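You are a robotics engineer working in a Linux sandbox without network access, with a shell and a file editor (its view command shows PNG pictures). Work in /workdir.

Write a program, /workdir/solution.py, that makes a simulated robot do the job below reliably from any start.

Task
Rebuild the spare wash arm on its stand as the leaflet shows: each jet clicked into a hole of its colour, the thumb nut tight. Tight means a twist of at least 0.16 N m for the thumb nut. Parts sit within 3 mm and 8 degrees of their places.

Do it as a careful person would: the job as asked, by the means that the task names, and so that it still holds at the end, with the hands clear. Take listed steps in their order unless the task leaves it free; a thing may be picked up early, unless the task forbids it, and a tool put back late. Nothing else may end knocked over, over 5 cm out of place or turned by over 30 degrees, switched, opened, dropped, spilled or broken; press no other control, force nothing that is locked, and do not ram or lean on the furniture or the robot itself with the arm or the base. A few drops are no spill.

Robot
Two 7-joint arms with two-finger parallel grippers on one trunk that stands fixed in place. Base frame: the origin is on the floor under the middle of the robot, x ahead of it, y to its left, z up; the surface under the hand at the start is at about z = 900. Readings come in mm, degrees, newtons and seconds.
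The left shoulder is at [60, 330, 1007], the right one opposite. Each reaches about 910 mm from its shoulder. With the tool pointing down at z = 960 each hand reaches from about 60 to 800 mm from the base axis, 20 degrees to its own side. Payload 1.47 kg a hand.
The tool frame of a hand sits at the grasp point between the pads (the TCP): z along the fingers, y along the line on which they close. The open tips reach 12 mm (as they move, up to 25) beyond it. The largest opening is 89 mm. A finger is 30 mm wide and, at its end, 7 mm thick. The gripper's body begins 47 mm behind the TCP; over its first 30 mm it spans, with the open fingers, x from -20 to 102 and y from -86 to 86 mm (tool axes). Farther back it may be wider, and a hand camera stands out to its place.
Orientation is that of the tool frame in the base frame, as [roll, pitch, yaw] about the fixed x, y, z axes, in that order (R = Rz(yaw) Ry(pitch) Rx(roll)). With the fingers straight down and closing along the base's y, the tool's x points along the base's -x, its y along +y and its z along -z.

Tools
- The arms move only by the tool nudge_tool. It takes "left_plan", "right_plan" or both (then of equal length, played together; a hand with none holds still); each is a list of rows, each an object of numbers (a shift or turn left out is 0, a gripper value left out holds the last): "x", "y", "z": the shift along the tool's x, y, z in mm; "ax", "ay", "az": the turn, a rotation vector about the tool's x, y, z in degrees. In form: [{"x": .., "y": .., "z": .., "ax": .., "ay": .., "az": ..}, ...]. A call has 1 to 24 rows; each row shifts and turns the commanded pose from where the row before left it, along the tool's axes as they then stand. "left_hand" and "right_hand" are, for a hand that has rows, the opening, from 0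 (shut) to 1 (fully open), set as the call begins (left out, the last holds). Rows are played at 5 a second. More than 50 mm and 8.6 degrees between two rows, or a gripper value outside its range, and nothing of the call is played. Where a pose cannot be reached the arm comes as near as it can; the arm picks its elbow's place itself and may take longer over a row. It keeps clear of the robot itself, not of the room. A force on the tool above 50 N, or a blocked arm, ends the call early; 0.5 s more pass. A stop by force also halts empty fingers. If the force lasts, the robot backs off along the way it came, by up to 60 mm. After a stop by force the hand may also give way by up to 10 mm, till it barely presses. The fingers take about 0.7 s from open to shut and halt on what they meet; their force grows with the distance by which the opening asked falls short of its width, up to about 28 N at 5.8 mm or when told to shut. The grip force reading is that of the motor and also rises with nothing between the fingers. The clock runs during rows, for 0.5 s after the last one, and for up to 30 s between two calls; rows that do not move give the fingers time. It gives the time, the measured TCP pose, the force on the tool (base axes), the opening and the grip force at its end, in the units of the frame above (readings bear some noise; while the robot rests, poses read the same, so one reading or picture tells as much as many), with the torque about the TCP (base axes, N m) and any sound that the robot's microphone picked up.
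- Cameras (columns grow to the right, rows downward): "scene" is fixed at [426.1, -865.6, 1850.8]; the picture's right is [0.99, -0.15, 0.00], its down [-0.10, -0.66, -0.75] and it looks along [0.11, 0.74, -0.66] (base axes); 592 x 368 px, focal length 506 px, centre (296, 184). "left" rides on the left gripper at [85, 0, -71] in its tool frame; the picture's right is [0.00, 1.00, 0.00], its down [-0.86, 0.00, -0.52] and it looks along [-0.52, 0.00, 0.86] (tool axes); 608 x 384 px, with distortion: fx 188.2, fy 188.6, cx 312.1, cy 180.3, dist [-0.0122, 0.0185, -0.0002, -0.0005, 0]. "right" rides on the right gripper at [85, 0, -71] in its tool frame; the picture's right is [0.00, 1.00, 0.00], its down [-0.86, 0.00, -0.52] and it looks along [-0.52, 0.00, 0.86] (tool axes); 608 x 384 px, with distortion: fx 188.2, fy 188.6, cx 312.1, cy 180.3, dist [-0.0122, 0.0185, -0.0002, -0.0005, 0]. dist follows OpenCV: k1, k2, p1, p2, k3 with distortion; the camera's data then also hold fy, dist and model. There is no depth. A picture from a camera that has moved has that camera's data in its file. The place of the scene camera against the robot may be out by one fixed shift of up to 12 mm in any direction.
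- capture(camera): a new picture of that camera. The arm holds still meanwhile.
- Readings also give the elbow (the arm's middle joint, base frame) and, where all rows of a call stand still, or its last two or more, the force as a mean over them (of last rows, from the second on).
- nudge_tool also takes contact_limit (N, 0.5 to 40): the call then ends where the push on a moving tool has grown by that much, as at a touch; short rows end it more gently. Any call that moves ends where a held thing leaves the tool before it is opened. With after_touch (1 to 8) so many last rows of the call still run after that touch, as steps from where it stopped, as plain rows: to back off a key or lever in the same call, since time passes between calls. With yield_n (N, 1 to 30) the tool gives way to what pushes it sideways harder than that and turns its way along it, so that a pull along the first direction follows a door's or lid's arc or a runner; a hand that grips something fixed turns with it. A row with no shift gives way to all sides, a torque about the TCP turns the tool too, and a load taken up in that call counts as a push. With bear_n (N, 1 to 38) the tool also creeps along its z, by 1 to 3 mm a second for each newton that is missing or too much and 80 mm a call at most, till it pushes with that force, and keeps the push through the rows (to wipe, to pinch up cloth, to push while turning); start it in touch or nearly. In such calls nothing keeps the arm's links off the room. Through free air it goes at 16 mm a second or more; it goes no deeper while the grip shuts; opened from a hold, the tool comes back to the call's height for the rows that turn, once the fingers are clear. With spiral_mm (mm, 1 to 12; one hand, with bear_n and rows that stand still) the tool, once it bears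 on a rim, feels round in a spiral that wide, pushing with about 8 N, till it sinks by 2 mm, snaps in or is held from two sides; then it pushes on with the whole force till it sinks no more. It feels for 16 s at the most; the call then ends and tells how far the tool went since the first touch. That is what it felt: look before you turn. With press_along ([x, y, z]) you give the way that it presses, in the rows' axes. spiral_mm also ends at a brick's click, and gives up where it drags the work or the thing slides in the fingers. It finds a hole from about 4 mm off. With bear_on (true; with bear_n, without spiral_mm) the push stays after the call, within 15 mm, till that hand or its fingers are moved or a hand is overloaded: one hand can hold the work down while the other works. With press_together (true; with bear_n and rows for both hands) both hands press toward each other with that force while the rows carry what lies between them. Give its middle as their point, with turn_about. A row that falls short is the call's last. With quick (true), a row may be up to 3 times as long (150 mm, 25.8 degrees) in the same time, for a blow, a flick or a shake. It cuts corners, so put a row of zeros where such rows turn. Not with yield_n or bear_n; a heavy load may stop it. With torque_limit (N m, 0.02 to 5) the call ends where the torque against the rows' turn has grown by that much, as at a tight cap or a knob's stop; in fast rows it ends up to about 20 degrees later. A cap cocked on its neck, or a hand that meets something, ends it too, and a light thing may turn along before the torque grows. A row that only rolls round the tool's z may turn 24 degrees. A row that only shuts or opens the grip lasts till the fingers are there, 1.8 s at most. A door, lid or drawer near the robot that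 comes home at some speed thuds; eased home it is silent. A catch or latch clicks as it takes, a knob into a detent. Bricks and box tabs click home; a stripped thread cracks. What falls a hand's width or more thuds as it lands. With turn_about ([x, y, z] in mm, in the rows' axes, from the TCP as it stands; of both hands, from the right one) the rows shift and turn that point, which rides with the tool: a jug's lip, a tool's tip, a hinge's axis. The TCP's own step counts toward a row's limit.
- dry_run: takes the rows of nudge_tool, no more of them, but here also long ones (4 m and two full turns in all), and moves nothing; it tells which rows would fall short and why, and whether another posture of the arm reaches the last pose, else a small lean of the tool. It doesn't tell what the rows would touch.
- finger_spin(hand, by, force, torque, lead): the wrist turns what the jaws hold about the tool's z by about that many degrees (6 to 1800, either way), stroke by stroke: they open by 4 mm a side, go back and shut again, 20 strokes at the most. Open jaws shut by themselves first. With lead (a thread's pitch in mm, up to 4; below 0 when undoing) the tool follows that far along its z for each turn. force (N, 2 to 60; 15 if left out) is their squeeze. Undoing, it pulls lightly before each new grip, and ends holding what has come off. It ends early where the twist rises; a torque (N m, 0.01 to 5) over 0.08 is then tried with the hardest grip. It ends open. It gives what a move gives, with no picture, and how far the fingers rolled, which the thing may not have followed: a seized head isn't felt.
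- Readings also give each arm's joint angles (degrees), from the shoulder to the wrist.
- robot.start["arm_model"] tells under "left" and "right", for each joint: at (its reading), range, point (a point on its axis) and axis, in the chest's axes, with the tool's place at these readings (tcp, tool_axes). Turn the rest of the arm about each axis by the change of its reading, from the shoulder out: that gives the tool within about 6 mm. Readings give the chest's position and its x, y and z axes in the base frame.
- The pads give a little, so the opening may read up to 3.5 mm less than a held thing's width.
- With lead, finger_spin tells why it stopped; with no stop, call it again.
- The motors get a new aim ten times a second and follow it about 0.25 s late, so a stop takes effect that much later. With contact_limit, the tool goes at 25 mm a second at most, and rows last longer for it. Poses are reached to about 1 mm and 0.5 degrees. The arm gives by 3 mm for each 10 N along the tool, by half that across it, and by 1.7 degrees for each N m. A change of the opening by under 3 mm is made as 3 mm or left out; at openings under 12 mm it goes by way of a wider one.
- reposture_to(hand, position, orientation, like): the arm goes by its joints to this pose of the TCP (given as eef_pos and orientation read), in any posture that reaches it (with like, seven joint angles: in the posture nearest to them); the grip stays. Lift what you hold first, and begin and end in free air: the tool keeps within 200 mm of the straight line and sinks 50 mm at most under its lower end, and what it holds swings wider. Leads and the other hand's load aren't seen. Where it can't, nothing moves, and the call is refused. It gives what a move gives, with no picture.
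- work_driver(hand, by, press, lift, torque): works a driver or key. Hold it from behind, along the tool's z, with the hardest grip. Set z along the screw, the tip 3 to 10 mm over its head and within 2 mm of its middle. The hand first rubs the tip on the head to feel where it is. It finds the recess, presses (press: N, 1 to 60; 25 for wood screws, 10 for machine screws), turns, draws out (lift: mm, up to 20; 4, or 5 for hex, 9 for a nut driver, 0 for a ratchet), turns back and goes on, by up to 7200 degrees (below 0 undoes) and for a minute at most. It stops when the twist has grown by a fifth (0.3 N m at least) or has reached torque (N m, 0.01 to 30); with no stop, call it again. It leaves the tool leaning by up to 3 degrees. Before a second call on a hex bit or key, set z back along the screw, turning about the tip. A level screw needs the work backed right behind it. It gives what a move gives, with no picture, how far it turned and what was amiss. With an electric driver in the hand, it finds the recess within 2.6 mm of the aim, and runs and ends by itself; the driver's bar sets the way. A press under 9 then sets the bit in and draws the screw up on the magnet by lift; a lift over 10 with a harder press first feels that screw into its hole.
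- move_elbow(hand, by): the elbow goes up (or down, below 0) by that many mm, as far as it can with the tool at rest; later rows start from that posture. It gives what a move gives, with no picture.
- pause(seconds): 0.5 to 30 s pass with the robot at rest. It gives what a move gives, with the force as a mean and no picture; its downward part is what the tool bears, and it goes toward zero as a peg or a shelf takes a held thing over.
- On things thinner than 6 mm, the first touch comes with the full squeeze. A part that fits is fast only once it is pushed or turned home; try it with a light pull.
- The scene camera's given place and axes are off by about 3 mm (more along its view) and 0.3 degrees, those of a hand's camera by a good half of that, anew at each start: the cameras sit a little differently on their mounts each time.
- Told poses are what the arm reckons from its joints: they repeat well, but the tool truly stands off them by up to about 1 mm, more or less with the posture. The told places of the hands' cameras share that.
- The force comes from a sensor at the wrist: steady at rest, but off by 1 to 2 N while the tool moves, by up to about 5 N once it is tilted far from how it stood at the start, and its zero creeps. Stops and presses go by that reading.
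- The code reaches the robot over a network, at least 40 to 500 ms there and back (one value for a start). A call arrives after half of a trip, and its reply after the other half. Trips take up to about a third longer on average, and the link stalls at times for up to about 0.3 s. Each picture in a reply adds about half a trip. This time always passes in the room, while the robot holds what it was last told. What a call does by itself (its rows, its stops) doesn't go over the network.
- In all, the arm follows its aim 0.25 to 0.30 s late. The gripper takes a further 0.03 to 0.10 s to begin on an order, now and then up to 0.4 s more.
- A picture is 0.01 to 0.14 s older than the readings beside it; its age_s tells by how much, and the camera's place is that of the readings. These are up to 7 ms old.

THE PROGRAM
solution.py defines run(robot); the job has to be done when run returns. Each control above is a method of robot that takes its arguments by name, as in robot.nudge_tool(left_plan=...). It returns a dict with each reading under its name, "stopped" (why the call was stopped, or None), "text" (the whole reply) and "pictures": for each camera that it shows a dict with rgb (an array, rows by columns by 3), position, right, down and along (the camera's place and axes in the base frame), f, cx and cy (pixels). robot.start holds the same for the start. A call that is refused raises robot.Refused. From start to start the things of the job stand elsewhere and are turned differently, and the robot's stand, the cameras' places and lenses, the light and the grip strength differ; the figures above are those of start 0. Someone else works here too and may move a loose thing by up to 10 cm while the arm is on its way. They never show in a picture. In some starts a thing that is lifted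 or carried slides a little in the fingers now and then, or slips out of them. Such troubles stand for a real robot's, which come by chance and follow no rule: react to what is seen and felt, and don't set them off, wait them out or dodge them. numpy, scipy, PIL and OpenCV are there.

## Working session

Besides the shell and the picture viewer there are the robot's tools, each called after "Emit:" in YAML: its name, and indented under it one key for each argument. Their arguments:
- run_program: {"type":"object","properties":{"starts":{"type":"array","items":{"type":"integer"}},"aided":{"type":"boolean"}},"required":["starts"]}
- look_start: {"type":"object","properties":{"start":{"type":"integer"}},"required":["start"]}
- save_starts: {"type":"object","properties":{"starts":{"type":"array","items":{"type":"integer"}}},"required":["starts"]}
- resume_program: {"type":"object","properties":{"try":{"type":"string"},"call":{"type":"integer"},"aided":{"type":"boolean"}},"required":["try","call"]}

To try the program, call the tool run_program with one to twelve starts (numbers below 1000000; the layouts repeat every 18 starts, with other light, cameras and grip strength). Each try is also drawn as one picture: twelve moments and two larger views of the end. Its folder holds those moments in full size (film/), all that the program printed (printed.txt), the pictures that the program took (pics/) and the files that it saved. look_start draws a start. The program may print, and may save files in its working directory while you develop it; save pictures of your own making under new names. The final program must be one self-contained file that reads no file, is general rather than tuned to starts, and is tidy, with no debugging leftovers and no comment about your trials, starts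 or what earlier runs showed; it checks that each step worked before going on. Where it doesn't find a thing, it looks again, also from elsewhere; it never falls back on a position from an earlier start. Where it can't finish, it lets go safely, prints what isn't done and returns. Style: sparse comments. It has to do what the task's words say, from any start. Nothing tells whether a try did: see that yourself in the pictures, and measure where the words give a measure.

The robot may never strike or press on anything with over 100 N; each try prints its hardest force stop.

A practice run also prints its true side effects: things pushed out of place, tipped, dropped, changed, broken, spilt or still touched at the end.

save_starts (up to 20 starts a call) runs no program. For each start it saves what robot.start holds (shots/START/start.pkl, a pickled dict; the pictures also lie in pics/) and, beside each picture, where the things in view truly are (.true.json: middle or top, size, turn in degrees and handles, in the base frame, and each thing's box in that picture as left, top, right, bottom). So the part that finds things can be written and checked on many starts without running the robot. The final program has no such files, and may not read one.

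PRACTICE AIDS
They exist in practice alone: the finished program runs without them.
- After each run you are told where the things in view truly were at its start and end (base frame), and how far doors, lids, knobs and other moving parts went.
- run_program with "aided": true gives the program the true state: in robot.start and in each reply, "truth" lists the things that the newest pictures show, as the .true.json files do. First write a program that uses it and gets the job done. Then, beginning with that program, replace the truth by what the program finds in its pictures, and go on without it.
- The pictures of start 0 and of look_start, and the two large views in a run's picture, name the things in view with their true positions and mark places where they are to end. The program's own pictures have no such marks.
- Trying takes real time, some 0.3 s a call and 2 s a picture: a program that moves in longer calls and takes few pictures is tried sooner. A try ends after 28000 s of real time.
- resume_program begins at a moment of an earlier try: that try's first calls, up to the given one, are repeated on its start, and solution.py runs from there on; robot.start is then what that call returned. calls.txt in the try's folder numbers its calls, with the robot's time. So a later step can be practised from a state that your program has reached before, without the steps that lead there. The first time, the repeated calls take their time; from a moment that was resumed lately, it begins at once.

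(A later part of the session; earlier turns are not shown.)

Emit:
run_program:
  starts: [296,297,298,299,300,301,5021,17342,60419,231877,480066,912345]

```text
start 296: the program ran to its end; ended at 965 s after 651 calls; force stops 0; side effects: none; picture: runs/064_start296/film.png
truly, at the start (base frame, mm): spindle stand middle [591.0, 23.0, 959.0], turned -93.0 degrees; bearing ring middle [569.0, 166.0, 906.0], turned -145.0 degrees; spare wash arm middle [440.0, 16.0, 913.0], turned -90.0 degrees; hub bush middle [655.0, 285.0, 920.0], turned -87.0 degrees; rinse rose middle [651.0, 363.0, 911.0], turned -87.0 degrees; thumb nut middle [561.0, 360.0, 913.0], turned -87.0 degrees; spray jet middle [558.0, -298.0, 920.0], turned -90.0 degrees; spray jet middle [614.0, -166.0, 909.0], turned -92.0 degrees; spray jet middle [485.0, -129.0, 909.0], turned 128.0 degrees; spray jet middle [603.0, -298.0, 920.0], turned -90.0 degrees; spray jet middle [648.0, -242.0, 920.0], turned -90.0 degrees; spray jet middle [513.0, -298.0, 920.0], turned -90.0 degrees; spray jet middle [648.0, -298.0, 920.0], turned -90.0 degrees; spray jet middle [559.0, -179.0, 909.0], turned 113.0 degrees; jet tray middle [580.0, -270.0, 910.0], turned -90.0 degrees; hub parts tray middle [608.0, 323.0, 911.0], turned -87.0 degrees
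truly, at the end (base frame, mm): spindle stand middle [591.0, 23.0, 959.0], turned -93.0 degrees; spare wash arm middle [591.0, 23.0, 965.0], turned -63.0 degrees; hub bush middle [592.0, 24.0, 974.0], turned -116.0 degrees; rinse rose middle [591.0, 24.0, 997.0], turned -78.0 degrees; thumb nut middle [591.0, 24.0, 1014.0], turned -117.0 degrees; spray jet middle [567.0, 73.0, 975.0], turned -60.0 degrees; spray jet middle [634.0, -61.0, 975.0], turned -93.0 degrees; spray jet middle [652.0, -97.0, 975.0], turned 162.0 degrees; spray jet middle [512.0, 180.0, 975.0], turned -63.0 degrees; spray jet middle [549.0, 108.0, 975.0], turned -76.0 degrees; spray jet middle [616.0, -26.0, 975.0], turned -65.0 degrees; spray jet middle [531.0, 144.0, 975.0], turned -62.0 degrees; spray jet middle [670.0, -133.0, 975.0], turned -131.0 degrees; hub parts tray middle [608.0, 323.0, 911.0], turned -87.0 degrees; jet tray middle [580.0, -269.0, 910.0], turned -90.0 degrees

start 297: the program ran to its end; ended at 1041 s after 640 calls; force stops 0; side effects: none; picture: runs/064_start297/film.png
truly, at the start (base frame, mm): spindle stand middle [647.0, 41.0, 959.0], turned -90.0 degrees; bearing ring middle [618.0, 190.0, 906.0], turned -152.0 degrees; spare wash arm middle [526.0, 168.0, 913.0], turned -90.0 degrees; hub bush middle [744.0, 295.0, 920.0], turned -95.0 degrees; rinse rose middle [751.0, 373.0, 911.0], turned -95.0 degrees; thumb nut middle [661.0, 382.0, 913.0], turned -95.0 degrees; spray jet middle [658.0, -298.0, 921.0], turned -90.0 degrees; spray jet middle [703.0, -242.0, 921.0], turned -90.0 degrees; spray jet middle [586.0, -187.0, 909.0], turned -62.0 degrees; spray jet middle [703.0, -298.0, 921.0], turned -90.0 degrees; spray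 jet middle [748.0, -242.0, 921.0], turned -90.0 degrees; spray jet middle [613.0, -298.0, 921.0], turned -90.0 degrees; spray jet middle [748.0, -298.0, 921.0], turned -90.0 degrees; spray jet middle [643.0, -188.0, 909.0], turned -32.0 degrees
truly, at the end (base frame, mm): spindle stand middle [647.0, 41.0, 959.0], turned -90.0 degrees; bearing ring middle [648.0, 42.0, 946.0], turned -162.0 degrees; spare wash arm middle [648.0, 42.0, 965.0], turned -68.0 degrees; hub bush middle [648.0, 42.0, 974.0], turned -120.0 degrees; rinse rose middle [647.0, 42.0, 997.0], turned -65.0 degrees; thumb nut middle [647.0, 42.0, 1014.0], turned -127.0 degrees; spray jet middle [668.0, -9.0, 975.0], turned -68.0 degrees; spray jet middle [628.0, 93.0, 975.0], turned -81.0 degrees; spray jet middle [698.0, -84.0, 975.0], turned -125.0 degrees; spray jet middle [583.0, 204.0, 975.0], turned -68.0 degrees; spray jet middle [613.0, 130.0, 975.0], turned -66.0 degrees; spray jet middle [683.0, -47.0, 975.0], turned -69.0 degrees; spray jet middle [598.0, 167.0, 975.0], turned -68.0 degrees; spray jet middle [713.0, -121.0, 975.0], turned -44.0 degrees
truly, parts that move: label drawer slides from 0 (shut) to 240 (open) mm: 0 at the start, 0 to 0 on the way, 0 at the end

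start 298: the program ran to its end; ended at 1347 s after 730 calls; force stops 0; side effects: none; picture: runs/064_start298/film.png
truly, at the start (base frame, mm): spindle stand middle [640.0, 80.0, 959.0], turned -90.0 degrees; bearing ring middle [624.0, 258.0, 906.0], turned 101.0 degrees; spare wash arm middle [478.0, 92.0, 913.0], turned -85.0 degrees; hub bush middle [659.0, 357.0, 920.0], turned -89.0 degrees; rinse rose middle [658.0, 435.0, 911.0], turned -89.0 degrees; thumb nut middle [568.0, 435.0, 913.0], turned -89.0 degrees; spray jet middle [619.0, -255.0, 920.0], turned -87.0 degrees; spray jet middle [627.0, -135.0, 909.0], turned 12.0 degrees; spray jet middle [574.0, -144.0, 909.0], turned 128.0 degrees; spray jet middle [664.0, -253.0, 920.0], turned -87.0 degrees; spray jet middle [706.0, -195.0, 920.0], turned -87.0 degrees; spray jet middle [574.0, -257.0, 920.0], turned -87.0 degrees; spray jet middle [709.0, -251.0, 920.0], turned -87.0 degrees; spray jet middle [519.0, -156.0, 909.0], turned -165.0 degrees; jet tray middle [640.0, -226.0, 910.0], turned -87.0 degrees
truly, at the end (base frame, mm): spindle stand middle [641.0, 80.0, 959.0], turned -90.0 degrees; bearing ring middle [642.0, 81.0, 946.0], turned 83.0 degrees; spare wash arm middle [642.0, 81.0, 965.0], turned -69.0 degrees; hub bush middle [642.0, 81.0, 974.0], turned -121.0 degrees; rinse rose middle [642.0, 81.0, 997.0], turned -153.0 degrees; thumb nut middle [641.0, 81.0, 1014.0], turned -132.0 degrees; spray jet middle [623.0, 132.0, 975.0], turned -79.0 degrees; spray jet middle [676.0, -8.0, 975.0], turned -85.0 degrees; spray jet middle [690.0, -45.0, 975.0], turned -138.0 degrees; spray jet middle [580.0, 244.0, 975.0], turned -66.0 degrees; spray jet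 middle [609.0, 170.0, 975.0], turned -81.0 degrees; spray jet middle [662.0, 29.0, 975.0], turned -83.0 degrees; spray jet middle [594.0, 207.0, 975.0], turned -66.0 degrees; spray jet middle [705.0, -83.0, 975.0], turned -40.0 degrees; hub parts tray middle [613.0, 396.0, 911.0], turned -89.0 degrees
Fetching the wash arm again, as a part slipped out of the fingers.

start 299: the program ran to its end; ended at 1078 s after 669 calls; force stops 0; side effects: none; picture: runs/064_start299/film.png
truly, at the start (base frame, mm): spindle stand middle [569.0, 2.0, 959.0], turned -176.0 degrees; bearing ring middle [541.0, 186.0, 906.0], turned 47.0 degrees; spare wash arm middle [433.0, 150.0, 913.0], turned -93.0 degrees; hub bush middle [648.0, 316.0, 920.0], turned -79.0 degrees; rinse rose middle [633.0, 392.0, 911.0], turned -79.0 degrees; thumb nut middle [545.0, 377.0, 913.0], turned -79.0 degrees; spray jet middle [555.0, -298.0, 920.0], turned -92.0 degrees; spray jet middle [602.0, -244.0, 920.0], turned -92.0 degrees; spray jet middle [467.0, -247.0, 914.0], turned 173.0 degrees; spray jet middle [600.0, -300.0, 920.0], turned -92.0 degrees; spray jet middle [647.0, -245.0, 920.0], turned -92.0 degrees; spray jet middle [510.0, -296.0, 920.0], turned -92.0 degrees; spray jet middle [645.0, -301.0, 920.0], turned -92.0 degrees; spray jet middle [492.0, -127.0, 909.0], turned -163.0 degrees; hub parts tray middle [596.0, 346.0, 911.0], turned -79.0 degrees; label drawer middle [301.0, -50.0, 771.0], slid to 0.0 (shut 0.0, open 240.0)
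truly, at the end (base frame, mm): spindle stand middle [569.0, 2.0, 959.0], turned -176.0 degrees; bearing ring middle [571.0, 3.0, 946.0], turned 32.0 degrees; spare wash arm middle [571.0, 2.0, 965.0], turned -78.0 degrees; hub bush middle [570.0, 2.0, 974.0], turned -111.0 degrees; rinse rose middle [570.0, 2.0, 997.0], turned -74.0 degrees; thumb nut middle [570.0, 2.0, 1014.0], turned -118.0 degrees; spray jet middle [582.0, -52.0, 975.0], turned -95.0 degrees; spray jet middle [559.0, 56.0, 975.0], turned -92.0 degrees; spray jet middle [598.0, -130.0, 975.0], turned -123.0 degrees; spray jet middle [535.0, 173.0, 975.0], turned -80.0 degrees; spray jet middle [551.0, 95.0, 975.0], turned -93.0 degrees; spray jet middle [590.0, -91.0, 975.0], turned -82.0 degrees; spray jet middle [543.0, 134.0, 975.0], turned -82.0 degrees; spray jet middle [606.0, -169.0, 975.0], turned -96.0 degrees; hub parts tray middle [596.0, 346.0, 911.0], turned -79.0 degrees; jet tray middle [579.0, -271.0, 910.0], turned -92.0 degrees
truly, parts that move: label drawer slides from 0 (shut) to 240 (open) mm: 0 at the start, 0 to 0 on the way, 0 at the end

start 300: the program ran to its end; ended at 1039 s after 717 calls; force stops 0; side effects: none; picture: runs/064_start300/film.png
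truly, at the start (base frame, mm): spindle stand middle [587.0, 55.0, 959.0], turned 75.0 degrees; bearing ring middle [596.0, 198.0, 906.0], turned -104.0 degrees; spare wash arm middle [436.0, 21.0, 913.0], turned 86.0 degrees; hub bush middle [640.0, 304.0, 920.0], turned -93.0 degrees; rinse rose middle [644.0, 382.0, 911.0], turned -93.0 degrees; thumb nut middle [554.0, 388.0, 913.0], turned -93.0 degrees; spray jet middle [552.0, -299.0, 921.0], turned -87.0 degrees; spray jet middle [609.0, -126.0, 909.0], turned -128.0 degrees; spray jet middle [557.0, -131.0, 909.0], turned 98.0 degrees; spray jet middle [597.0, -297.0, 921.0], turned -87.0 degrees; spray jet middle [640.0, -239.0, 921.0], turned -87.0 degrees; spray jet middle [507.0, -301.0, 921.0], turned -87.0 degrees; spray jet middle [642.0, -295.0, 921.0], turned -87.0 degrees; spray jet middle [599.0, -184.0, 909.0], turned 56.0 degrees; jet tray middle [573.0, -270.0, 910.0], turned -87.0 degrees
truly, at the end (base frame, mm): spindle stand middle [587.0, 55.0, 959.0], turned 75.0 degrees; spare wash arm middle [588.0, 54.0, 965.0], turned 119.0 degrees; hub bush middle [588.0, 54.0, 974.0], turned -124.0 degrees; rinse rose middle [588.0, 54.0, 997.0], turned -157.0 degrees; thumb nut middle [587.0, 54.0, 1014.0], turned -127.0 degrees; spray jet middle [614.0, 6.0, 975.0], turned -60.0 degrees; spray jet middle [633.0, -29.0, 975.0], turned -103.0 degrees; spray jet middle [652.0, -64.0, 975.0], turned -102.0 degrees; spray jet middle [504.0, 208.0, 975.0], turned -59.0 degrees; spray jet middle [542.0, 138.0, 975.0], turned -73.0 degrees; spray jet middle [561.0, 103.0, 975.0], turned -55.0 degrees; spray jet middle [523.0, 173.0, 975.0], turned -58.0 degrees; spray jet middle [671.0, -99.0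, 975.0], turned 91.0 degrees; hub parts tray middle [597.0, 346.0, 911.0], turned -93.0 degrees; jet tray middle [573.0, -270.0, 910.0], turned -87.0 degrees

start 301: the program ran to its end; ended at 1167 s after 796 calls; force stops 0; side effects: none; picture: runs/064_start301/film.png
truly, at the start (base frame, mm): spindle stand middle [635.0, 24.0, 959.0], turned -86.0 degrees; bearing ring middle [595.0, 171.0, 906.0], turned -44.0 degrees; spare wash arm middle [476.0, 36.0, 913.0], turned -103.0 degrees; hub bush middle [679.0, 314.0, 920.0], turned -85.0 degrees; rinse rose middle [673.0, 392.0, 911.0], turned -85.0 degrees; thumb nut middle [583.0, 386.0, 913.0], turned -85.0 degrees; spray jet middle [608.0, -298.0, 921.0], turned -90.0 degrees; spray jet middle [646.0, -185.0, 909.0], turned 167.0 degrees; spray jet middle [671.0, -146.0, 909.0], turned -146.0 degrees; spray jet middle [653.0, -298.0, 921.0], turned -90.0 degrees; spray jet middle [698.0, -242.0, 921.0], turned -90.0 degrees; spray jet middle [563.0, -298.0, 921.0], turned -90.0 degrees; spray jet middle [698.0, -298.0, 921.0], turned -90.0 degrees; spray jet middle [607.0, -137.0, 909.0], turned -164.0 degrees; jet tray middle [630.0, -270.0, 910.0], turned -90.0 degrees
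truly, at the end (base frame, mm): spindle stand middle [635.0, 24.0, 959.0], turned -86.0 degrees; spare wash arm middle [635.0, 25.0, 965.0], turned -63.0 degrees; hub bush middle [636.0, 24.0, 974.0], turned -114.0 degrees; rinse rose middle [636.0, 24.0, 997.0], turned -151.0 degrees; thumb nut middle [635.0, 25.0, 1014.0], turned -115.0 degrees; spray jet middle [610.0, 73.0, 975.0], turned -61.0 degrees; spray jet middle [679.0, -60.0, 975.0], turned -154.0 degrees; spray jet middle [697.0, -96.0, 975.0], turned -108.0 degrees; spray jet middle [555.0, 180.0, 975.0], turned -63.0 degrees; spray jet middle [592.0, 109.0, 975.0], turned -75.0 degrees; spray jet middle [661.0, -24.0, 975.0], turned -63.0 degrees; spray jet middle [574.0, 145.0, 975.0], turned -62.0 degrees; spray jet middle [715.0, -131.0, 975.0], turned -92.0 degrees; hub parts tray middle [631.0, 350.0, 911.0], turned -85.0 degrees; jet tray middle [630.0, -270.0, 910.0], turned -90.0 degrees

start 5021: the program ran to its end; ended at 1005 s after 666 calls; force stops 0; side effects: none; picture: runs/064_start5021/film.png
truly, at the start (base frame, mm): spindle stand middle [590.0, 30.0, 959.0], turned -90.0 degrees; bearing ring middle [562.0, 156.0, 906.0], turned -58.0 degrees; spare wash arm middle [450.0, 32.0, 913.0], turned -85.0 degrees; hub bush middle [666.0, 273.0, 920.0], turned -98.0 degrees; rinse rose middle [678.0, 350.0, 911.0], turned -98.0 degrees; thumb nut middle [589.0, 365.0, 913.0], turned -98.0 degrees; spray jet middle [558.0, -298.0, 921.0], turned -90.0 degrees; spray jet middle [530.0, -149.0, 909.0], turned -170.0 degrees; spray jet middle [570.0, -175.0, 909.0], turned -86.0 degrees; spray jet middle [603.0, -298.0, 921.0], turned -90.0 degrees; spray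 jet middle [648.0, -242.0, 921.0], turned -90.0 degrees; spray jet middle [513.0, -298.0, 921.0], turned -90.0 degrees; spray jet middle [648.0, -298.0, 921.0], turned -90.0 degrees; spray jet middle [489.0, -190.0, 909.0], turned 47.0 degrees
truly, at the end (base frame, mm): spindle stand middle [590.0, 30.0, 959.0], turned -90.0 degrees; bearing ring middle [591.0, 31.0, 946.0], turned -73.0 degrees; spare wash arm middle [591.0, 31.0, 965.0], turned -67.0 degrees; hub bush middle [591.0, 31.0, 974.0], turned -123.0 degrees; rinse rose middle [591.0, 31.0, 997.0], turned -172.0 degrees; thumb nut middle [590.0, 31.0, 1014.0], turned -127.0 degrees; spray jet middle [570.0, 82.0, 975.0], turned -66.0 degrees; spray jet middle [627.0, -57.0, 975.0], turned -129.0 degrees; spray jet middle [643.0, -94.0, 975.0], turned -112.0 degrees; spray jet middle [524.0, 192.0, 975.0], turned -67.0 degrees; spray jet middle [555.0, 119.0, 975.0], turned -81.0 degrees; spray jet middle [612.0, -20.0, 975.0], turned -68.0 degrees; spray jet middle [539.0, 156.0, 975.0], turned -68.0 degrees; spray jet middle [658.0, -131.0, 975.0], turned -127.0 degrees; jet tray middle [580.0, -270.0, 910.0], turned -90.0 degrees; hub parts tray middle [628.0, 319.0, 911.0], turned -98.0 degrees

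start 17342: the program ran to its end; ended at 968 s after 627 calls; force stops 0; side effects: none; picture: runs/064_start17342/film.png
truly, at the start (base frame, mm): spindle stand middle [591.0, 23.0, 959.0], turned -93.0 degrees; bearing ring middle [569.0, 166.0, 906.0], turned -145.0 degrees; spare wash arm middle [440.0, 16.0, 913.0], turned -90.0 degrees; hub bush middle [655.0, 285.0, 920.0], turned -87.0 degrees; rinse rose middle [651.0, 363.0, 911.0], turned -87.0 degrees; thumb nut middle [561.0, 360.0, 913.0], turned -87.0 degrees; spray jet middle [558.0, -298.0, 920.0], turned -90.0 degrees; spray jet middle [614.0, -166.0, 909.0], turned -92.0 degrees; spray jet middle [485.0, -129.0, 909.0], turned 128.0 degrees; spray jet middle [603.0, -298.0, 920.0], turned -90.0 degrees; spray jet middle [648.0, -242.0, 920.0], turned -90.0 degrees; spray jet middle [513.0, -298.0, 920.0], turned -90.0 degrees; spray jet middle [648.0, -298.0, 920.0], turned -90.0 degrees; spray jet middle [559.0, -179.0, 909.0], turned 113.0 degrees; hub parts tray middle [608.0, 323.0, 911.0], turned -87.0 degrees; jet tray middle [580.0, -270.0, 910.0], turned -90.0 degrees
truly, at the end (base frame, mm): spindle stand middle [591.0, 23.0, 959.0], turned -93.0 degrees; spare wash arm middle [592.0, 23.0, 965.0], turned -58.0 degrees; rinse rose middle [591.0, 24.0, 997.0], turned -73.0 degrees; thumb nut middle [591.0, 24.0, 1014.0], turned -115.0 degrees; spray jet middle [563.0, 70.0, 975.0], turned -56.0 degrees; spray jet middle [642.0, -57.0, 975.0], turned -89.0 degrees; spray jet middle [663.0, -91.0, 975.0], turned 158.0 degrees; spray jet middle [500.0, 172.0, 975.0], turned -59.0 degrees; spray jet middle [542.0, 104.0, 975.0], turned -72.0 degrees; spray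 jet middle [621.0, -23.0, 975.0], turned -60.0 degrees; spray jet middle [521.0, 138.0, 975.0], turned -43.0 degrees; spray jet middle [684.0, -125.0, 975.0], turned -140.0 degrees; hub parts tray middle [608.0, 323.0, 911.0], turned -87.0 degrees; jet tray middle [580.0, -270.0, 910.0], turned -90.0 degrees

start 60419: the program ran to its end; ended at 1102 s after 686 calls; force stops 0; side effects: none; picture: runs/064_start60419/film.png
truly, at the start (base frame, mm): spindle stand middle [569.0, 2.0, 959.0], turned -176.0 degrees; bearing ring middle [541.0, 186.0, 906.0], turned 47.0 degrees; spare wash arm middle [433.0, 150.0, 913.0], turned -93.0 degrees; hub bush middle [648.0, 316.0, 920.0], turned -79.0 degrees; rinse rose middle [633.0, 392.0, 911.0], turned -79.0 degrees; thumb nut middle [545.0, 377.0, 913.0], turned -79.0 degrees; spray jet middle [555.0, -298.0, 920.0], turned -92.0 degrees; spray jet middle [602.0, -244.0, 920.0], turned -92.0 degrees; spray jet middle [467.0, -247.0, 914.0], turned 173.0 degrees; spray jet middle [600.0, -300.0, 920.0], turned -92.0 degrees; spray jet middle [647.0, -245.0, 920.0], turned -92.0 degrees; spray jet middle [510.0, -296.0, 920.0], turned -92.0 degrees; spray jet middle [645.0, -301.0, 920.0], turned -92.0 degrees; spray jet middle [492.0, -127.0, 909.0], turned -163.0 degrees; jet tray middle [579.0, -271.0, 910.0], turned -92.0 degrees
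truly, at the end (base frame, mm): spindle stand middle [569.0, 2.0, 959.0], turned -176.0 degrees; bearing ring middle [571.0, 2.0, 946.0], turned 34.0 degrees; spare wash arm middle [571.0, 2.0, 965.0], turned -77.0 degrees; hub bush middle [570.0, 2.0, 974.0], turned -108.0 degrees; rinse rose middle [570.0, 2.0, 997.0], turned -73.0 degrees; thumb nut middle [570.0, 2.0, 1014.0], turned -112.0 degrees; spray jet middle [583.0, -51.0, 975.0], turned -82.0 degrees; spray jet middle [558.0, 56.0, 975.0], turned -92.0 degrees; spray jet middle [602.0, -129.0, 975.0], turned -109.0 degrees; spray jet middle [531.0, 173.0, 975.0], turned -79.0 degrees; spray jet middle [549.0, 95.0, 975.0], turned -92.0 degrees; spray jet middle [593.0, -90.0, 975.0], turned -81.0 degrees; spray jet middle [540.0, 134.0, 975.0], turned -81.0 degrees; spray jet middle [611.0, -168.0, 975.0], turned -138.0 degrees; hub parts tray middle [596.0, 346.0, 911.0], turned -79.0 degrees; jet tray middle [579.0, -271.0, 910.0], turned -92.0 degrees

start 231877: the program ran to its end; ended at 964 s after 634 calls; force stops 0; side effects: none; picture: runs/064_start231877/film.png
truly, at the start (base frame, mm): spindle stand middle [589.0, 97.0, 959.0], turned -85.0 degrees; bearing ring middle [561.0, 301.0, 906.0], turned -168.0 degrees; spare wash arm middle [449.0, 135.0, 913.0], turned -97.0 degrees; hub bush middle [621.0, 406.0, 920.0], turned -91.0 degrees; rinse rose middle [622.0, 484.0, 911.0], turned -91.0 degrees; thumb nut middle [532.0, 487.0, 913.0], turned -91.0 degrees; spray jet middle [562.0, -199.0, 920.0], turned -87.0 degrees; spray jet middle [604.0, -141.0, 920.0], turned -87.0 degrees; spray jet middle [563.0, -35.0, 909.0], turned -165.0 degrees; spray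 jet middle [607.0, -197.0, 920.0], turned -87.0 degrees; spray jet middle [649.0, -138.0, 920.0], turned -87.0 degrees; spray jet middle [517.0, -202.0, 920.0], turned -87.0 degrees; spray jet middle [652.0, -194.0, 920.0], turned -87.0 degrees; spray jet middle [486.0, -91.0, 912.0], turned 32.0 degrees; jet tray middle [583.0, -170.0, 910.0], turned -87.0 degrees
truly, at the end (base frame, mm): spindle stand middle [590.0, 97.0, 959.0], turned -85.0 degrees; bearing ring middle [590.0, 98.0, 946.0], turned 170.0 degrees; spare wash arm middle [590.0, 97.0, 965.0], turned -62.0 degrees; hub bush middle [590.0, 97.0, 974.0], turned -124.0 degrees; rinse rose middle [590.0, 97.0, 997.0], turned -161.0 degrees; thumb nut middle [590.0, 98.0, 1014.0], turned -120.0 degrees; spray jet middle [617.0, 49.0, 975.0], turned -76.0 degrees; spray jet middle [564.0, 146.0, 975.0], turned -72.0 degrees; spray jet middle [655.0, -21.0, 975.0], turned -119.0 degrees; spray jet middle [507.0, 251.0, 975.0], turned -74.0 degrees; spray jet middle [545.0, 181.0, 975.0], turned -73.0 degrees; spray jet middle [636.0, 14.0, 975.0], turned -76.0 degrees; spray jet middle [526.0, 216.0, 975.0], turned -77.0 degrees; spray jet middle [674.0, -56.0, 975.0], turned -11.0 degrees; hub parts tray middle [577.0, 447.0, 911.0], turned -91.0 degrees

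start 480066: the program ran to its end; ended at 1121 s after 696 calls; force stops 0; side effects: none; picture: runs/064_start480066/film.png
truly, at the start (base frame, mm): spindle stand middle [639.0, 51.0, 959.0], turned -94.0 degrees; bearing ring middle [578.0, 186.0, 906.0], turned 46.0 degrees; spare wash arm middle [486.0, 41.0, 913.0], turned -96.0 degrees; hub bush middle [666.0, 313.0, 920.0], turned -85.0 degrees; rinse rose middle [659.0, 390.0, 911.0], turned -85.0 degrees; thumb nut middle [569.0, 384.0, 913.0], turned -85.0 degrees; spray jet middle [605.0, -305.0, 920.0], turned -91.0 degrees; spray jet middle [567.0, -170.0, 909.0], turned 103.0 degrees; spray jet middle [673.0, -140.0, 909.0], turned 163.0 degrees; spray jet middle [650.0, -306.0, 920.0], turned -91.0 degrees; spray jet middle [696.0, -250.0, 920.0], turned -91.0 degrees; spray jet middle [560.0, -304.0, 920.0], turned -91.0 degrees; spray jet middle [695.0, -306.0, 920.0], turned -91.0 degrees; spray jet middle [638.0, -150.0, 909.0], turned 162.0 degrees
truly, at the end (base frame, mm): spindle stand middle [640.0, 51.0, 959.0], turned -94.0 degrees; bearing ring middle [641.0, 51.0, 946.0], turned 36.0 degrees; spare wash arm middle [641.0, 51.0, 965.0], turned -62.0 degrees; hub bush middle [640.0, 51.0, 974.0], turned -110.0 degrees; rinse rose middle [640.0, 51.0, 997.0], turned -72.0 degrees; thumb nut middle [640.0, 51.0, 1014.0], turned -110.0 degrees; spray jet middle [614.0, 100.0, 975.0], turned -61.0 degrees; spray jet middle [686.0, -32.0, 975.0], turned -105.0 degrees; spray jet middle [705.0, -67.0, 975.0], turned -126.0 degrees; spray jet middle [557.0, 205.0, 975.0], turned -62.0 degrees; spray jet middle [595.0, 135.0, 975.0], turned -60.0 degrees; spray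 jet middle [667.0, 3.0, 975.0], turned -63.0 degrees; spray jet middle [576.0, 170.0, 975.0], turned -63.0 degrees; spray jet middle [724.0, -103.0, 975.0], turned -105.0 degrees; hub parts tray middle [618.0, 348.0, 911.0], turned -85.0 degrees; jet tray middle [628.0, -277.0, 910.0], turned -91.0 degrees
truly, parts that move: label drawer slides from 0 (shut) to 240 (open) mm: 0 at the start, 0 to 0 on the way, 0 at the end; scoop drawer slides from 0 (shut) to 240 (open) mm: 0 at the start, 0 to 0 on the way, 0 at the end

start 912345: the program ran to its end; ended at 340 s after 207 calls; force stops 0; side effects: none; picture: runs/064_start912345/film.png
truly, at the start (base frame, mm): spindle stand middle [640.0, 119.0, 959.0], turned -3.0 degrees; bearing ring middle [605.0, 353.0, 910.0], turned -94.0 degrees; spare wash arm middle [474.0, 135.0, 913.0], turned -90.0 degrees; hub bush middle [695.0, 347.0, 920.0], turned -94.0 degrees; rinse rose middle [700.0, 425.0, 911.0], turned -94.0 degrees; thumb nut middle [610.0, 433.0, 913.0], turned -94.0 degrees; spray jet middle [608.0, -248.0, 920.0], turned -90.0 degrees; spray jet middle [616.0, -124.0, 909.0], turned -4.0 degrees; spray jet middle [572.0, -91.0, 909.0], turned 77.0 degrees; spray jet middle [653.0, -248.0, 920.0], turned -90.0 degrees; spray jet middle [698.0, -192.0, 920.0], turned -90.0 degrees; spray jet middle [563.0, -248.0, 920.0], turned -90.0 degrees; spray jet middle [698.0, -248.0, 920.0], turned -90.0 degrees; spray jet middle [523.0, -187.0, 909.0], turned -89.0 degrees; jet tray middle [630.0, -220.0, 910.0], turned -90.0 degrees
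truly, at the end (base frame, mm): spindle stand middle [640.0, 119.0, 959.0], turned -3.0 degrees; bearing ring middle [640.0, 118.0, 946.0], turned -118.0 degrees; spare wash arm middle [643.0, 118.0, 965.0], turned -73.0 degrees; hub bush middle [640.0, 119.0, 994.0], turned -114.0 degrees; rinse rose middle [700.0, 425.0, 911.0], turned -94.0 degrees; thumb nut middle [610.0, 433.0, 913.0], turned -94.0 degrees; spray jet middle [608.0, -248.0, 920.0], turned -90.0 degrees; spray jet middle [616.0, -124.0, 909.0], turned -4.0 degrees; spray jet middle [572.0, -91.0, 909.0], turned 77.0 degrees; spray jet middle [653.0, -248.0, 920.0], turned -90.0 degrees; spray jet middle [698.0, -192.0, 920.0], turned -90.0 degrees; spray jet middle [563.0, -248.0, 920.0], turned -90.0 degrees; spray jet middle [698.0, -248.0, 920.0], turned -90.0 degrees; spray jet middle [523.0, -187.0, 909.0], turned -89.0 degrees; hub parts tray middle [652.0, 390.0, 911.0], turned -94.0 degrees
Fetching the wash arm again, as a part slipped out of the fingers.
Stopped, as the hub bush does not go home. Not done: hub bush, rinse rose, thumb nut, red jet, yellow jet, blue jet, blue jet, blue jet, blue jet, yellow jet, red jet.
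```

```bash
cd /workdir; grep -h 'lowered hub bush' runs/0[456]*/log.txt | awk '{print $6, int($7+.5)}' | sort | uniq -c; grep -h 'bush top' runs/0[456]*/log.txt | awk '{print int($5+.5)}' | sort -n | uniq -c; ls runs/064_start912345/pics | grep png | tr '\n' ' '; sed -n 85,210p runs/064_start912345/calls.txt | awk '{printf "%s:%s:%s ", $1,$2,$4}'; sed -n 319,392p src/e_job.py
```

```text
      1 True 101
      6 True 103
      2 True 104
      1 True 105
      1 True 119
      4 True 71
      6 True 72
     14 True 73
     21 True 74
      9 True 75
      6 True 76
      1 True 86
      1 True 87
      1 True 91
     59 0
      4 1
000_left.png 000_right.png 000_scene.png 009_left.png 013_left.png 018_right.png 022_right.png 030_right.png 034_right.png 038_right.png 048_left.png 052_left.png 056_left.png 060_left.png 065_left.png 068_left.png 072_left.png 076_left.png 088_left.png 113_left.png 123_left.png 126_left.png 130_left.png 141_left.png 173_left.png 182_left.png 85:160.3:nudge_tool 86:162.0:nudge_tool 87:164.7:nudge_tool 88:165.8:nudge_tool 89:167.1:pause 90:167.4:capture 91:169.1:nudge_tool 92:171.1:nudge_tool 93:172.8:nudge_tool 94:174.3:nudge_tool 95:175.7:nudge_tool 96:178.9:nudge_tool 97:180.1:pause 98:180.3:capture 99:182.3:nudge_tool 100:183.5:pause 101:183.9:capture 102:189.2:nudge_tool 103:190.5:pause 104:190.7:capture 105:192.3:nudge_tool 106:193.3:nudge_tool 107:195.6:nudge_tool 108:196.6:nudge_tool 109:197.5:nudge_tool 110:199.3:nudge_tool 111:200.5:nudge_tool 112:201.9:nudge_tool 113:203.2:pause 114:203.4:capture 115:205.5:nudge_tool 116:206.6:nudge_tool 117:207.6:nudge_tool 118:208.6:nudge_tool 119:209.6:nudge_tool 120:213.9:nudge_tool 121:214.9:nudge_tool 122:217.4:nudge_tool 123:218.6:nudge_tool 124:220.1:nudge_tool 125:221.1:nudge_tool 126:222.1:nudge_tool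 127:223.1:nudge_tool 128:224.1:nudge_tool 129:225.1:nudge_tool 130:226.1:nudge_tool 131:227.2:nudge_tool 132:228.6:nudge_tool 133:229.8:nudge_tool 134:231.9:nudge_tool 135:232.9:nudge_tool 136:233.8:nudge_tool 137:234.8:nudge_tool 138:237.3:nudge_tool 139:238.9:nudge_tool 140:241.9:nudge_tool 141:243.3:nudge_tool 142:244.5:pause 143:244.7:capture 144:246.4:nudge_tool 145:248.0:nudge_tool 146:249.8:nudge_tool 147:251.4:nudge_tool 148:253.6:nudge_tool 149:256.4:nudge_tool 150:257.7:pause 151:257.9:capture 152:259.1:nudge_tool 153:260.2:nudge_tool 154:262.3:nudge_tool 155:264.2:nudge_tool 156:265.8:nudge_tool 157:266.8:nudge_tool 158:269.1:nudge_tool 159:270.1:nudge_tool 160:271.1:nudge_tool 161:272.1:nudge_tool 162:273.9:nudge_tool 163:274.9:nudge_tool 164:277.0:nudge_tool 165:278.0:nudge_tool 166:279.2:nudge_tool 167:280.1:nudge_tool 168:282.5:nudge_tool 169:283.5:nudge_tool 170:284.9:nudge_tool 171:285.9:nudge_tool 172:287.2:nudge_tool 173:288.2:nudge_tool 174:289.8:nudge_tool 175:290.8:nudge_tool 176:292.6:nudge_tool 177:293.6:nudge_tool 178:294.6:nudge_tool 179:295.6:nudge_tool 180:296.6:nudge_tool 181:297.6:nudge_tool 182:299.1:nudge_tool 183:300.3:nudge_tool 184:302.3:nudge_tool 185:303.9:nudge_tool 186:305.2:pause 187:306.8:nudge_tool 188:308.4:nudge_tool 189:310.0:nudge_tool 190:311.6:nudge_tool 191:313.1:nudge_tool 192:314.7:nudge_tool 193:316.3:nudge_tool 194:318.0:nudge_tool 195:320.0:nudge_tool 196:321.2:nudge_tool 197:322.5:pause 198:324.1:nudge_tool 199:325.7:nudge_tool 200:327.3:nudge_tool 201:328.9:nudge_tool 202:330.4:nudge_tool 203:332.1:nudge_tool 204:333.6:nudge_tool 205:335.8:nudge_tool 206:336.8:nudge_tool 207:339.8:nudge_tool         note('bear', pushes, depths, sunk, [hand.read('mean force')[:2] for hand in hands])  #D
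        lowest = [hand.point for hand in hands]
        shift(depths, int(depths.max() / 5) + 1, 0)
        return lowest, pushes.min()


def holding_pose(part, foot, yaw, lean):
    """Tool pose for holding a round part by its rim, its foot at that point."""
    axes, aside = tool(yaw, lean), -10 * min(1, lean / 20)
    tips = part.height - part.thick + {ARM: 10, NUT: 5}.get(part, 1.5) + (15 + aside) * np.sin(np.radians(lean))
    return foot + tips * UP - axes @ [aside, 0, reach(2 * part.radius)], axes


def turned(pose, centre, angle, drop=0.):
    rotation = turn(angle * UP)
    return centre + rotation @ (pose[0] - centre) - drop * UP, rotation @ pose[1]


class Hub(Bench):
    """The left hand's work: the parts on the spindle."""

    def __init__(self, robot):
        super().__init__(robot)
        self.arm_in_hand = self.false_alarm = None

    def stretch(self, angle):
        """How far the last hole lies past the right hand's easy reach with the arm at that angle."""
        return max(0., apart(self.scene.stand + max(HOLES) * heading(angle), self.right.chain.shoulder) - 815)

    def roomy_angle(self, jets):
        """The arm's angle on the stand that keeps it in reach and leaves hub parts and these jets the most room."""
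        scene = self.scene

        def worth(angle):
            bar = Box(scene.stand, angle, BAR_HALF)
            gaps = [bar.outside(top) - part.radius for part, top in scene.parts.items()]
            ends = [bar.point((side * BAR_HALF[0], 0), scene.table + ARM.seat) for side in (-1, 1)]
            room = sum(6 * min(gap, 25) + min(gap, 50) for gap in gaps) - 6 * sum(map(scene.beyond, ends))
            room += sum(min(bar.outside(jet.head), 80) for jet in jets)
            return room - 3 * self.stretch(angle) - .5 * abs(angle - 98)

        return max(range(70, 121, 2), key=worth)

    def turn_bar(self, angle):
        """Swing the mounted arm with a finger on each side of it."""
        hand, scene = self.use(self.left), self.scene
        self.find_bar_again(hand)
        poses = [(scene.hole(offset) + (reach(50) + 33) * UP, tool(scene.bar.angle + flip))
                 for offset, flip in product((115, 155, 75), (180, 0))]
        above = self.travel_to_any(hand, poses, 50)
        if not above:
            raise Trouble('the arm cannot be turned')
        point = above[0] - 45 * UP
        hand.feel(point)
        hand.grip(2 * BAR_HALF[1] + 5)
        steps = np.linspace(0, angle - scene.bar.angle, int(abs(angle - scene.bar.angle) / 2) + 2)
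        hand.play(rows_of([turned(hand.pose, scene.stand, step) for step in steps]) + [{}] * 4, contact_limit=5)
        scene.bar = Box(scene.stand, (azimuth(hand.axes[:, 0])) % 180, BAR_HALF)
        hand.grip(50)
        hand.rise(point[2] + 45)
        self.find_bar_again(hand)

    def uncover(self, part):
        """Turn the mounted arm away if it hangs over the part; tells whether the way up is free."""
        scene, known, top = self.scene, self.scene.stand, self.scene.parts[part]
        if scene.bar.outside(top) < part.radius + 15:
            note('UNCOVER', part.name, scene.bar.angle, self.roomy_angle([]))  #D
            self.turn_bar(self.roomy_angle([]))
            if apart(scene.stand, known) < 6:
                scene.stand = known
        return scene.bar.outside(top) > part.radius + 4

    def plan_part(self, part, foot):
        """A grasp, and the tool's axes with which that grasp puts the part on the spindle."""
```

View /workdir/runs/064_start912345/film.png

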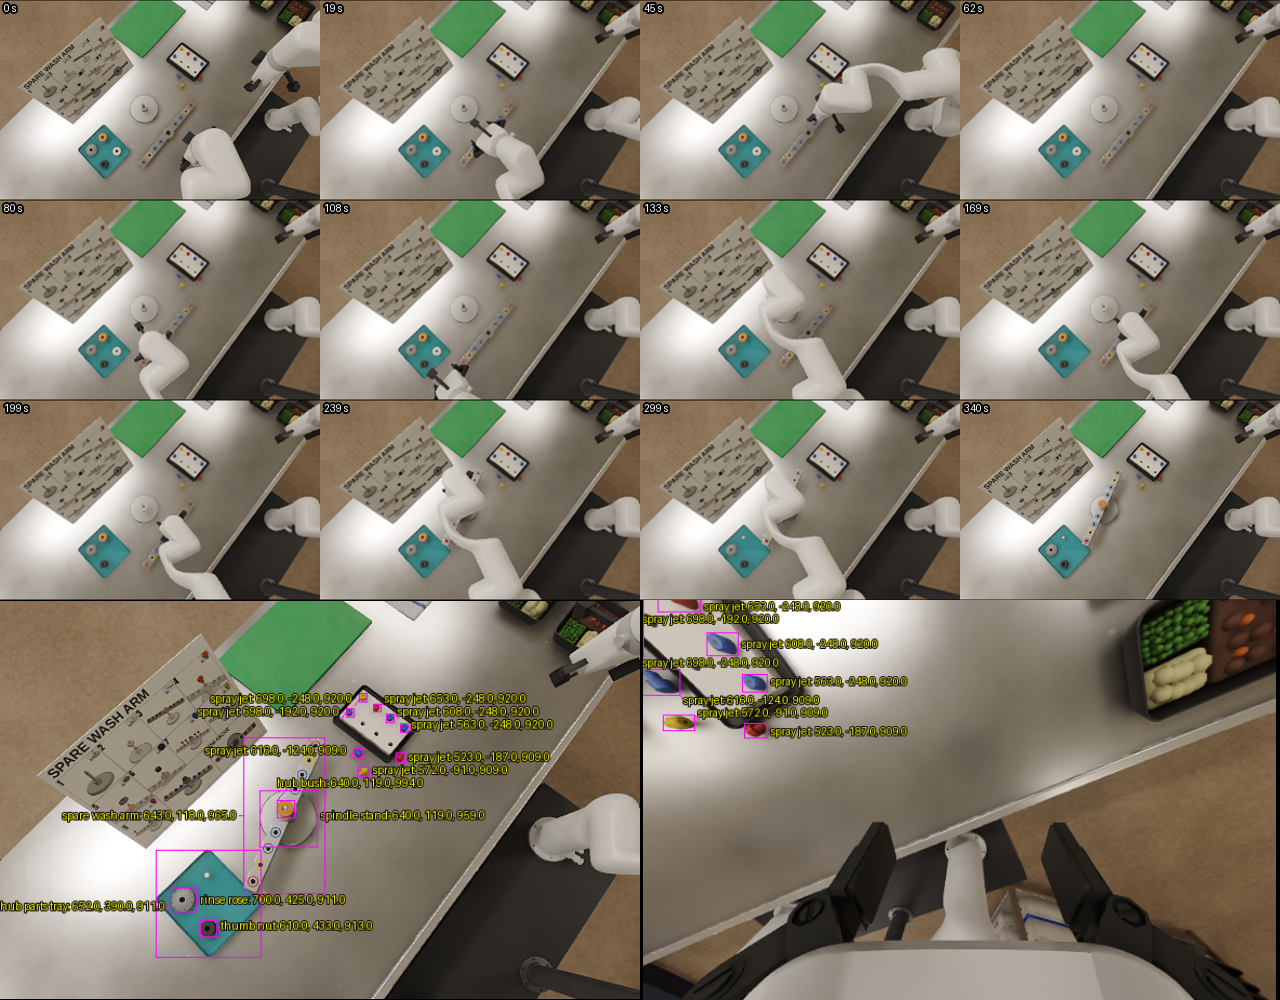

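```bash
cd /workdir; cat > dev/peek.py <<'E'
def run(robot):
    s = robot.start
    print(s['stopped'], s['t'], [s['left_' + k] for k in ('eef_pos', 'orientation', 'contact_force', 'ft_torque', 'opening')])
    for t in robot.capture(camera='scene')['truth'] + robot.capture(camera='left')['truth']:
        if any(k in t['name'] for k in ('spare wash', 'stand', 'ring', 'bush')): print(t['name'], t['centre'], t['yaw'], t['tilt'], t['foot_top_z'])
E
cp dev/peek.py solution.py
```

```text
(no output)
```

Emit:
resume_program:
  try: "064_start912345"
  call: 120
  aided: true

```text
start 912345: the program ran to its end; ended at 215 s after 2 calls; force stops 0; side effects: wa arm is still touched; picture: runs/065_start912345/film.png
truly, at the start (base frame, mm): spindle stand middle [640.0, 119.0, 959.0], turned -3.0 degrees; bearing ring middle [605.0, 353.0, 910.0], turned -94.0 degrees; spare wash arm middle [474.0, 135.0, 913.0], turned -90.0 degrees; hub bush middle [695.0, 347.0, 920.0], turned -94.0 degrees; rinse rose middle [700.0, 425.0, 911.0], turned -94.0 degrees; thumb nut middle [610.0, 433.0, 913.0], turned -94.0 degrees; spray jet middle [608.0, -248.0, 920.0], turned -90.0 degrees; spray jet middle [616.0, -124.0, 909.0], turned -4.0 degrees; spray jet middle [572.0, -91.0, 909.0], turned 77.0 degrees; spray jet middle [653.0, -248.0, 920.0], turned -90.0 degrees; spray jet middle [698.0, -192.0, 920.0], turned -90.0 degrees; spray jet middle [563.0, -248.0, 920.0], turned -90.0 degrees; spray jet middle [698.0, -248.0, 920.0], turned -90.0 degrees; spray jet middle [523.0, -187.0, 909.0], turned -89.0 degrees; jet tray middle [630.0, -220.0, 910.0], turned -90.0 degrees
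truly, at the end (base frame, mm): spindle stand middle [640.0, 119.0, 959.0], turned -3.0 degrees; spare wash arm middle [640.0, 119.0, 965.0], turned -74.0 degrees; hub bush middle [695.0, 347.0, 920.0], turned -94.0 degrees; rinse rose middle [700.0, 425.0, 911.0], turned -94.0 degrees; thumb nut middle [610.0, 433.0, 913.0], turned -94.0 degrees; spray jet middle [608.0, -248.0, 920.0], turned -90.0 degrees; spray jet middle [616.0, -124.0, 909.0], turned -4.0 degrees; spray jet middle [572.0, -91.0, 909.0], turned 77.0 degrees; spray jet middle [653.0, -248.0, 920.0], turned -90.0 degrees; spray jet middle [698.0, -192.0, 920.0], turned -90.0 degrees; spray jet middle [563.0, -248.0, 920.0], turned -90.0 degrees; spray jet middle [698.0, -248.0, 920.0], turned -90.0 degrees; spray jet middle [523.0, -187.0, 909.0], turned -89.0 degrees; hub parts tray middle [652.0, 390.0, 911.0], turned -94.0 degrees; wash arm leaflet middle [939.0, 183.0, 1033.0], turned -93.0 degrees; jet tray middle [630.0, -220.0, 910.0], turned -90.0 degrees
stopped in row 17 (left hand): the force on the tool changed by as much as was asked; the commanded pose now lies on the row's line, as far along as the tool got 213.9 [[639.6, 118.5, 986.8], [180.0, -0.2, -73.6], [0.1, -0.6, -2.9], [0.01, 0.05, 0.02], 52.1]
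spindle stand [640.0, 119.0, 959.0] -3.0 0 [900.0, 1019.0]
bearing ring [639.0, 118.0, 946.0] -118.0 0 [940.0, 952.0]
spare wash arm [640.0, 119.0, 965.0] -74.0 0 [952.0, 978.0]
hub bush [695.0, 347.0, 920.0] -94.0 0 [904.0, 936.0]
spindle stand [640.0, 119.0, 959.0] -3.0 0 [900.0, 1019.0]
bearing ring [639.0, 118.0, 946.0] -118.0 0 [940.0, 952.0]
spare wash arm [640.0, 119.0, 965.0] -74.0 0 [952.0, 978.0]
hub bush [695.0, 347.0, 920.0] -94.0 0 [904.0, 936.0]
```

Emit:
resume_program:
  try: "064_start912345"
  call: 137
  aided: true

```text
start 912345: the program ran to its end; ended at 236 s after 2 calls; force stops 0; side effects: wa arm is still touched; picture: runs/066_start912345/film.png
truly, at the start (base frame, mm): spindle stand middle [640.0, 119.0, 959.0], turned -3.0 degrees; bearing ring middle [605.0, 353.0, 910.0], turned -94.0 degrees; spare wash arm middle [474.0, 135.0, 913.0], turned -90.0 degrees; hub bush middle [695.0, 347.0, 920.0], turned -94.0 degrees; rinse rose middle [700.0, 425.0, 911.0], turned -94.0 degrees; thumb nut middle [610.0, 433.0, 913.0], turned -94.0 degrees; spray jet middle [608.0, -248.0, 920.0], turned -90.0 degrees; spray jet middle [616.0, -124.0, 909.0], turned -4.0 degrees; spray jet middle [572.0, -91.0, 909.0], turned 77.0 degrees; spray jet middle [653.0, -248.0, 920.0], turned -90.0 degrees; spray jet middle [698.0, -192.0, 920.0], turned -90.0 degrees; spray jet middle [563.0, -248.0, 920.0], turned -90.0 degrees; spray jet middle [698.0, -248.0, 920.0], turned -90.0 degrees; spray jet middle [523.0, -187.0, 909.0], turned -89.0 degrees; jet tray middle [630.0, -220.0, 910.0], turned -90.0 degrees
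truly, at the end (base frame, mm): spindle stand middle [640.0, 119.0, 959.0], turned -3.0 degrees; spare wash arm middle [641.0, 121.0, 965.0], turned -74.0 degrees; hub bush middle [695.0, 347.0, 920.0], turned -94.0 degrees; rinse rose middle [700.0, 425.0, 911.0], turned -94.0 degrees; thumb nut middle [610.0, 433.0, 913.0], turned -94.0 degrees; spray jet middle [608.0, -248.0, 920.0], turned -90.0 degrees; spray jet middle [616.0, -124.0, 909.0], turned -4.0 degrees; spray jet middle [572.0, -91.0, 909.0], turned 77.0 degrees; spray jet middle [653.0, -248.0, 920.0], turned -90.0 degrees; spray jet middle [698.0, -192.0, 920.0], turned -90.0 degrees; spray jet middle [563.0, -248.0, 920.0], turned -90.0 degrees; spray jet middle [698.0, -248.0, 920.0], turned -90.0 degrees; spray jet middle [523.0, -187.0, 909.0], turned -89.0 degrees; hub parts tray middle [652.0, 390.0, 911.0], turned -94.0 degrees; wash arm leaflet middle [939.0, 183.0, 1033.0], turned -93.0 degrees; jet tray middle [630.0, -220.0, 910.0], turned -90.0 degrees
None 235.6 [[640.4, 121.2, 986.8], [-179.8, -0.1, -73.8], [-0.4, 0.1, 0.1], [0.03, 0.1, -0.01], 52.1]
spindle stand [640.0, 119.0, 959.0] -3.0 0 [900.0, 1019.0]
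spare wash arm [641.0, 121.0, 965.0] -74.0 0 [952.0, 978.0]
hub bush [695.0, 347.0, 920.0] -94.0 0 [904.0, 936.0]
spindle stand [640.0, 119.0, 959.0] -3.0 0 [900.0, 1019.0]
spare wash arm [641.0, 121.0, 965.0] -74.0 0 [952.0, 978.0]
hub bush [695.0, 347.0, 920.0] -94.0 0 [904.0, 936.0]
```

Emit:
resume_program:
  try: "064_start912345"
  call: 139
  aided: true

```text
start 912345: the program ran to its end; ended at 241 s after 2 calls; force stops 0; side effects: none; picture: runs/067_start912345/film.png
truly, at the start (base frame, mm): spindle stand middle [640.0, 119.0, 959.0], turned -3.0 degrees; bearing ring middle [605.0, 353.0, 910.0], turned -94.0 degrees; spare wash arm middle [474.0, 135.0, 913.0], turned -90.0 degrees; hub bush middle [695.0, 347.0, 920.0], turned -94.0 degrees; rinse rose middle [700.0, 425.0, 911.0], turned -94.0 degrees; thumb nut middle [610.0, 433.0, 913.0], turned -94.0 degrees; spray jet middle [608.0, -248.0, 920.0], turned -90.0 degrees; spray jet middle [616.0, -124.0, 909.0], turned -4.0 degrees; spray jet middle [572.0, -91.0, 909.0], turned 77.0 degrees; spray jet middle [653.0, -248.0, 920.0], turned -90.0 degrees; spray jet middle [698.0, -192.0, 920.0], turned -90.0 degrees; spray jet middle [563.0, -248.0, 920.0], turned -90.0 degrees; spray jet middle [698.0, -248.0, 920.0], turned -90.0 degrees; spray jet middle [523.0, -187.0, 909.0], turned -89.0 degrees; jet tray middle [630.0, -220.0, 910.0], turned -90.0 degrees
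truly, at the end (base frame, mm): spindle stand middle [640.0, 119.0, 959.0], turned -3.0 degrees; spare wash arm middle [641.0, 121.0, 965.0], turned -74.0 degrees; hub bush middle [695.0, 347.0, 920.0], turned -94.0 degrees; rinse rose middle [700.0, 425.0, 911.0], turned -94.0 degrees; thumb nut middle [610.0, 433.0, 913.0], turned -94.0 degrees; spray jet middle [608.0, -248.0, 920.0], turned -90.0 degrees; spray jet middle [616.0, -124.0, 909.0], turned -4.0 degrees; spray jet middle [572.0, -91.0, 909.0], turned 77.0 degrees; spray jet middle [653.0, -248.0, 920.0], turned -90.0 degrees; spray jet middle [698.0, -192.0, 920.0], turned -90.0 degrees; spray jet middle [563.0, -248.0, 920.0], turned -90.0 degrees; spray jet middle [698.0, -248.0, 920.0], turned -90.0 degrees; spray jet middle [523.0, -187.0, 909.0], turned -89.0 degrees; wash arm leaflet middle [939.0, 183.0, 1033.0], turned -93.0 degrees; hub parts tray middle [652.0, 390.0, 911.0], turned -94.0 degrees; jet tray middle [630.0, -220.0, 910.0], turned -90.0 degrees
None 239.7 [[640.2, 121.4, 1055.8], [-179.8, -0.1, -73.8], [-0.3, -0.2, -0.1], [0.05, -0.05, 0.01], 65.5]
spindle stand [640.0, 119.0, 959.0] -3.0 0 [900.0, 1019.0]
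spare wash arm [641.0, 121.0, 965.0] -74.0 0 [952.0, 978.0]
hub bush [695.0, 347.0, 920.0] -94.0 0 [904.0, 936.0]
spindle stand [640.0, 119.0, 959.0] -3.0 0 [900.0, 1019.0]
spare wash arm [641.0, 121.0, 965.0] -74.0 0 [952.0, 978.0]
hub bush [695.0, 347.0, 920.0] -94.0 0 [904.0, 936.0]
```

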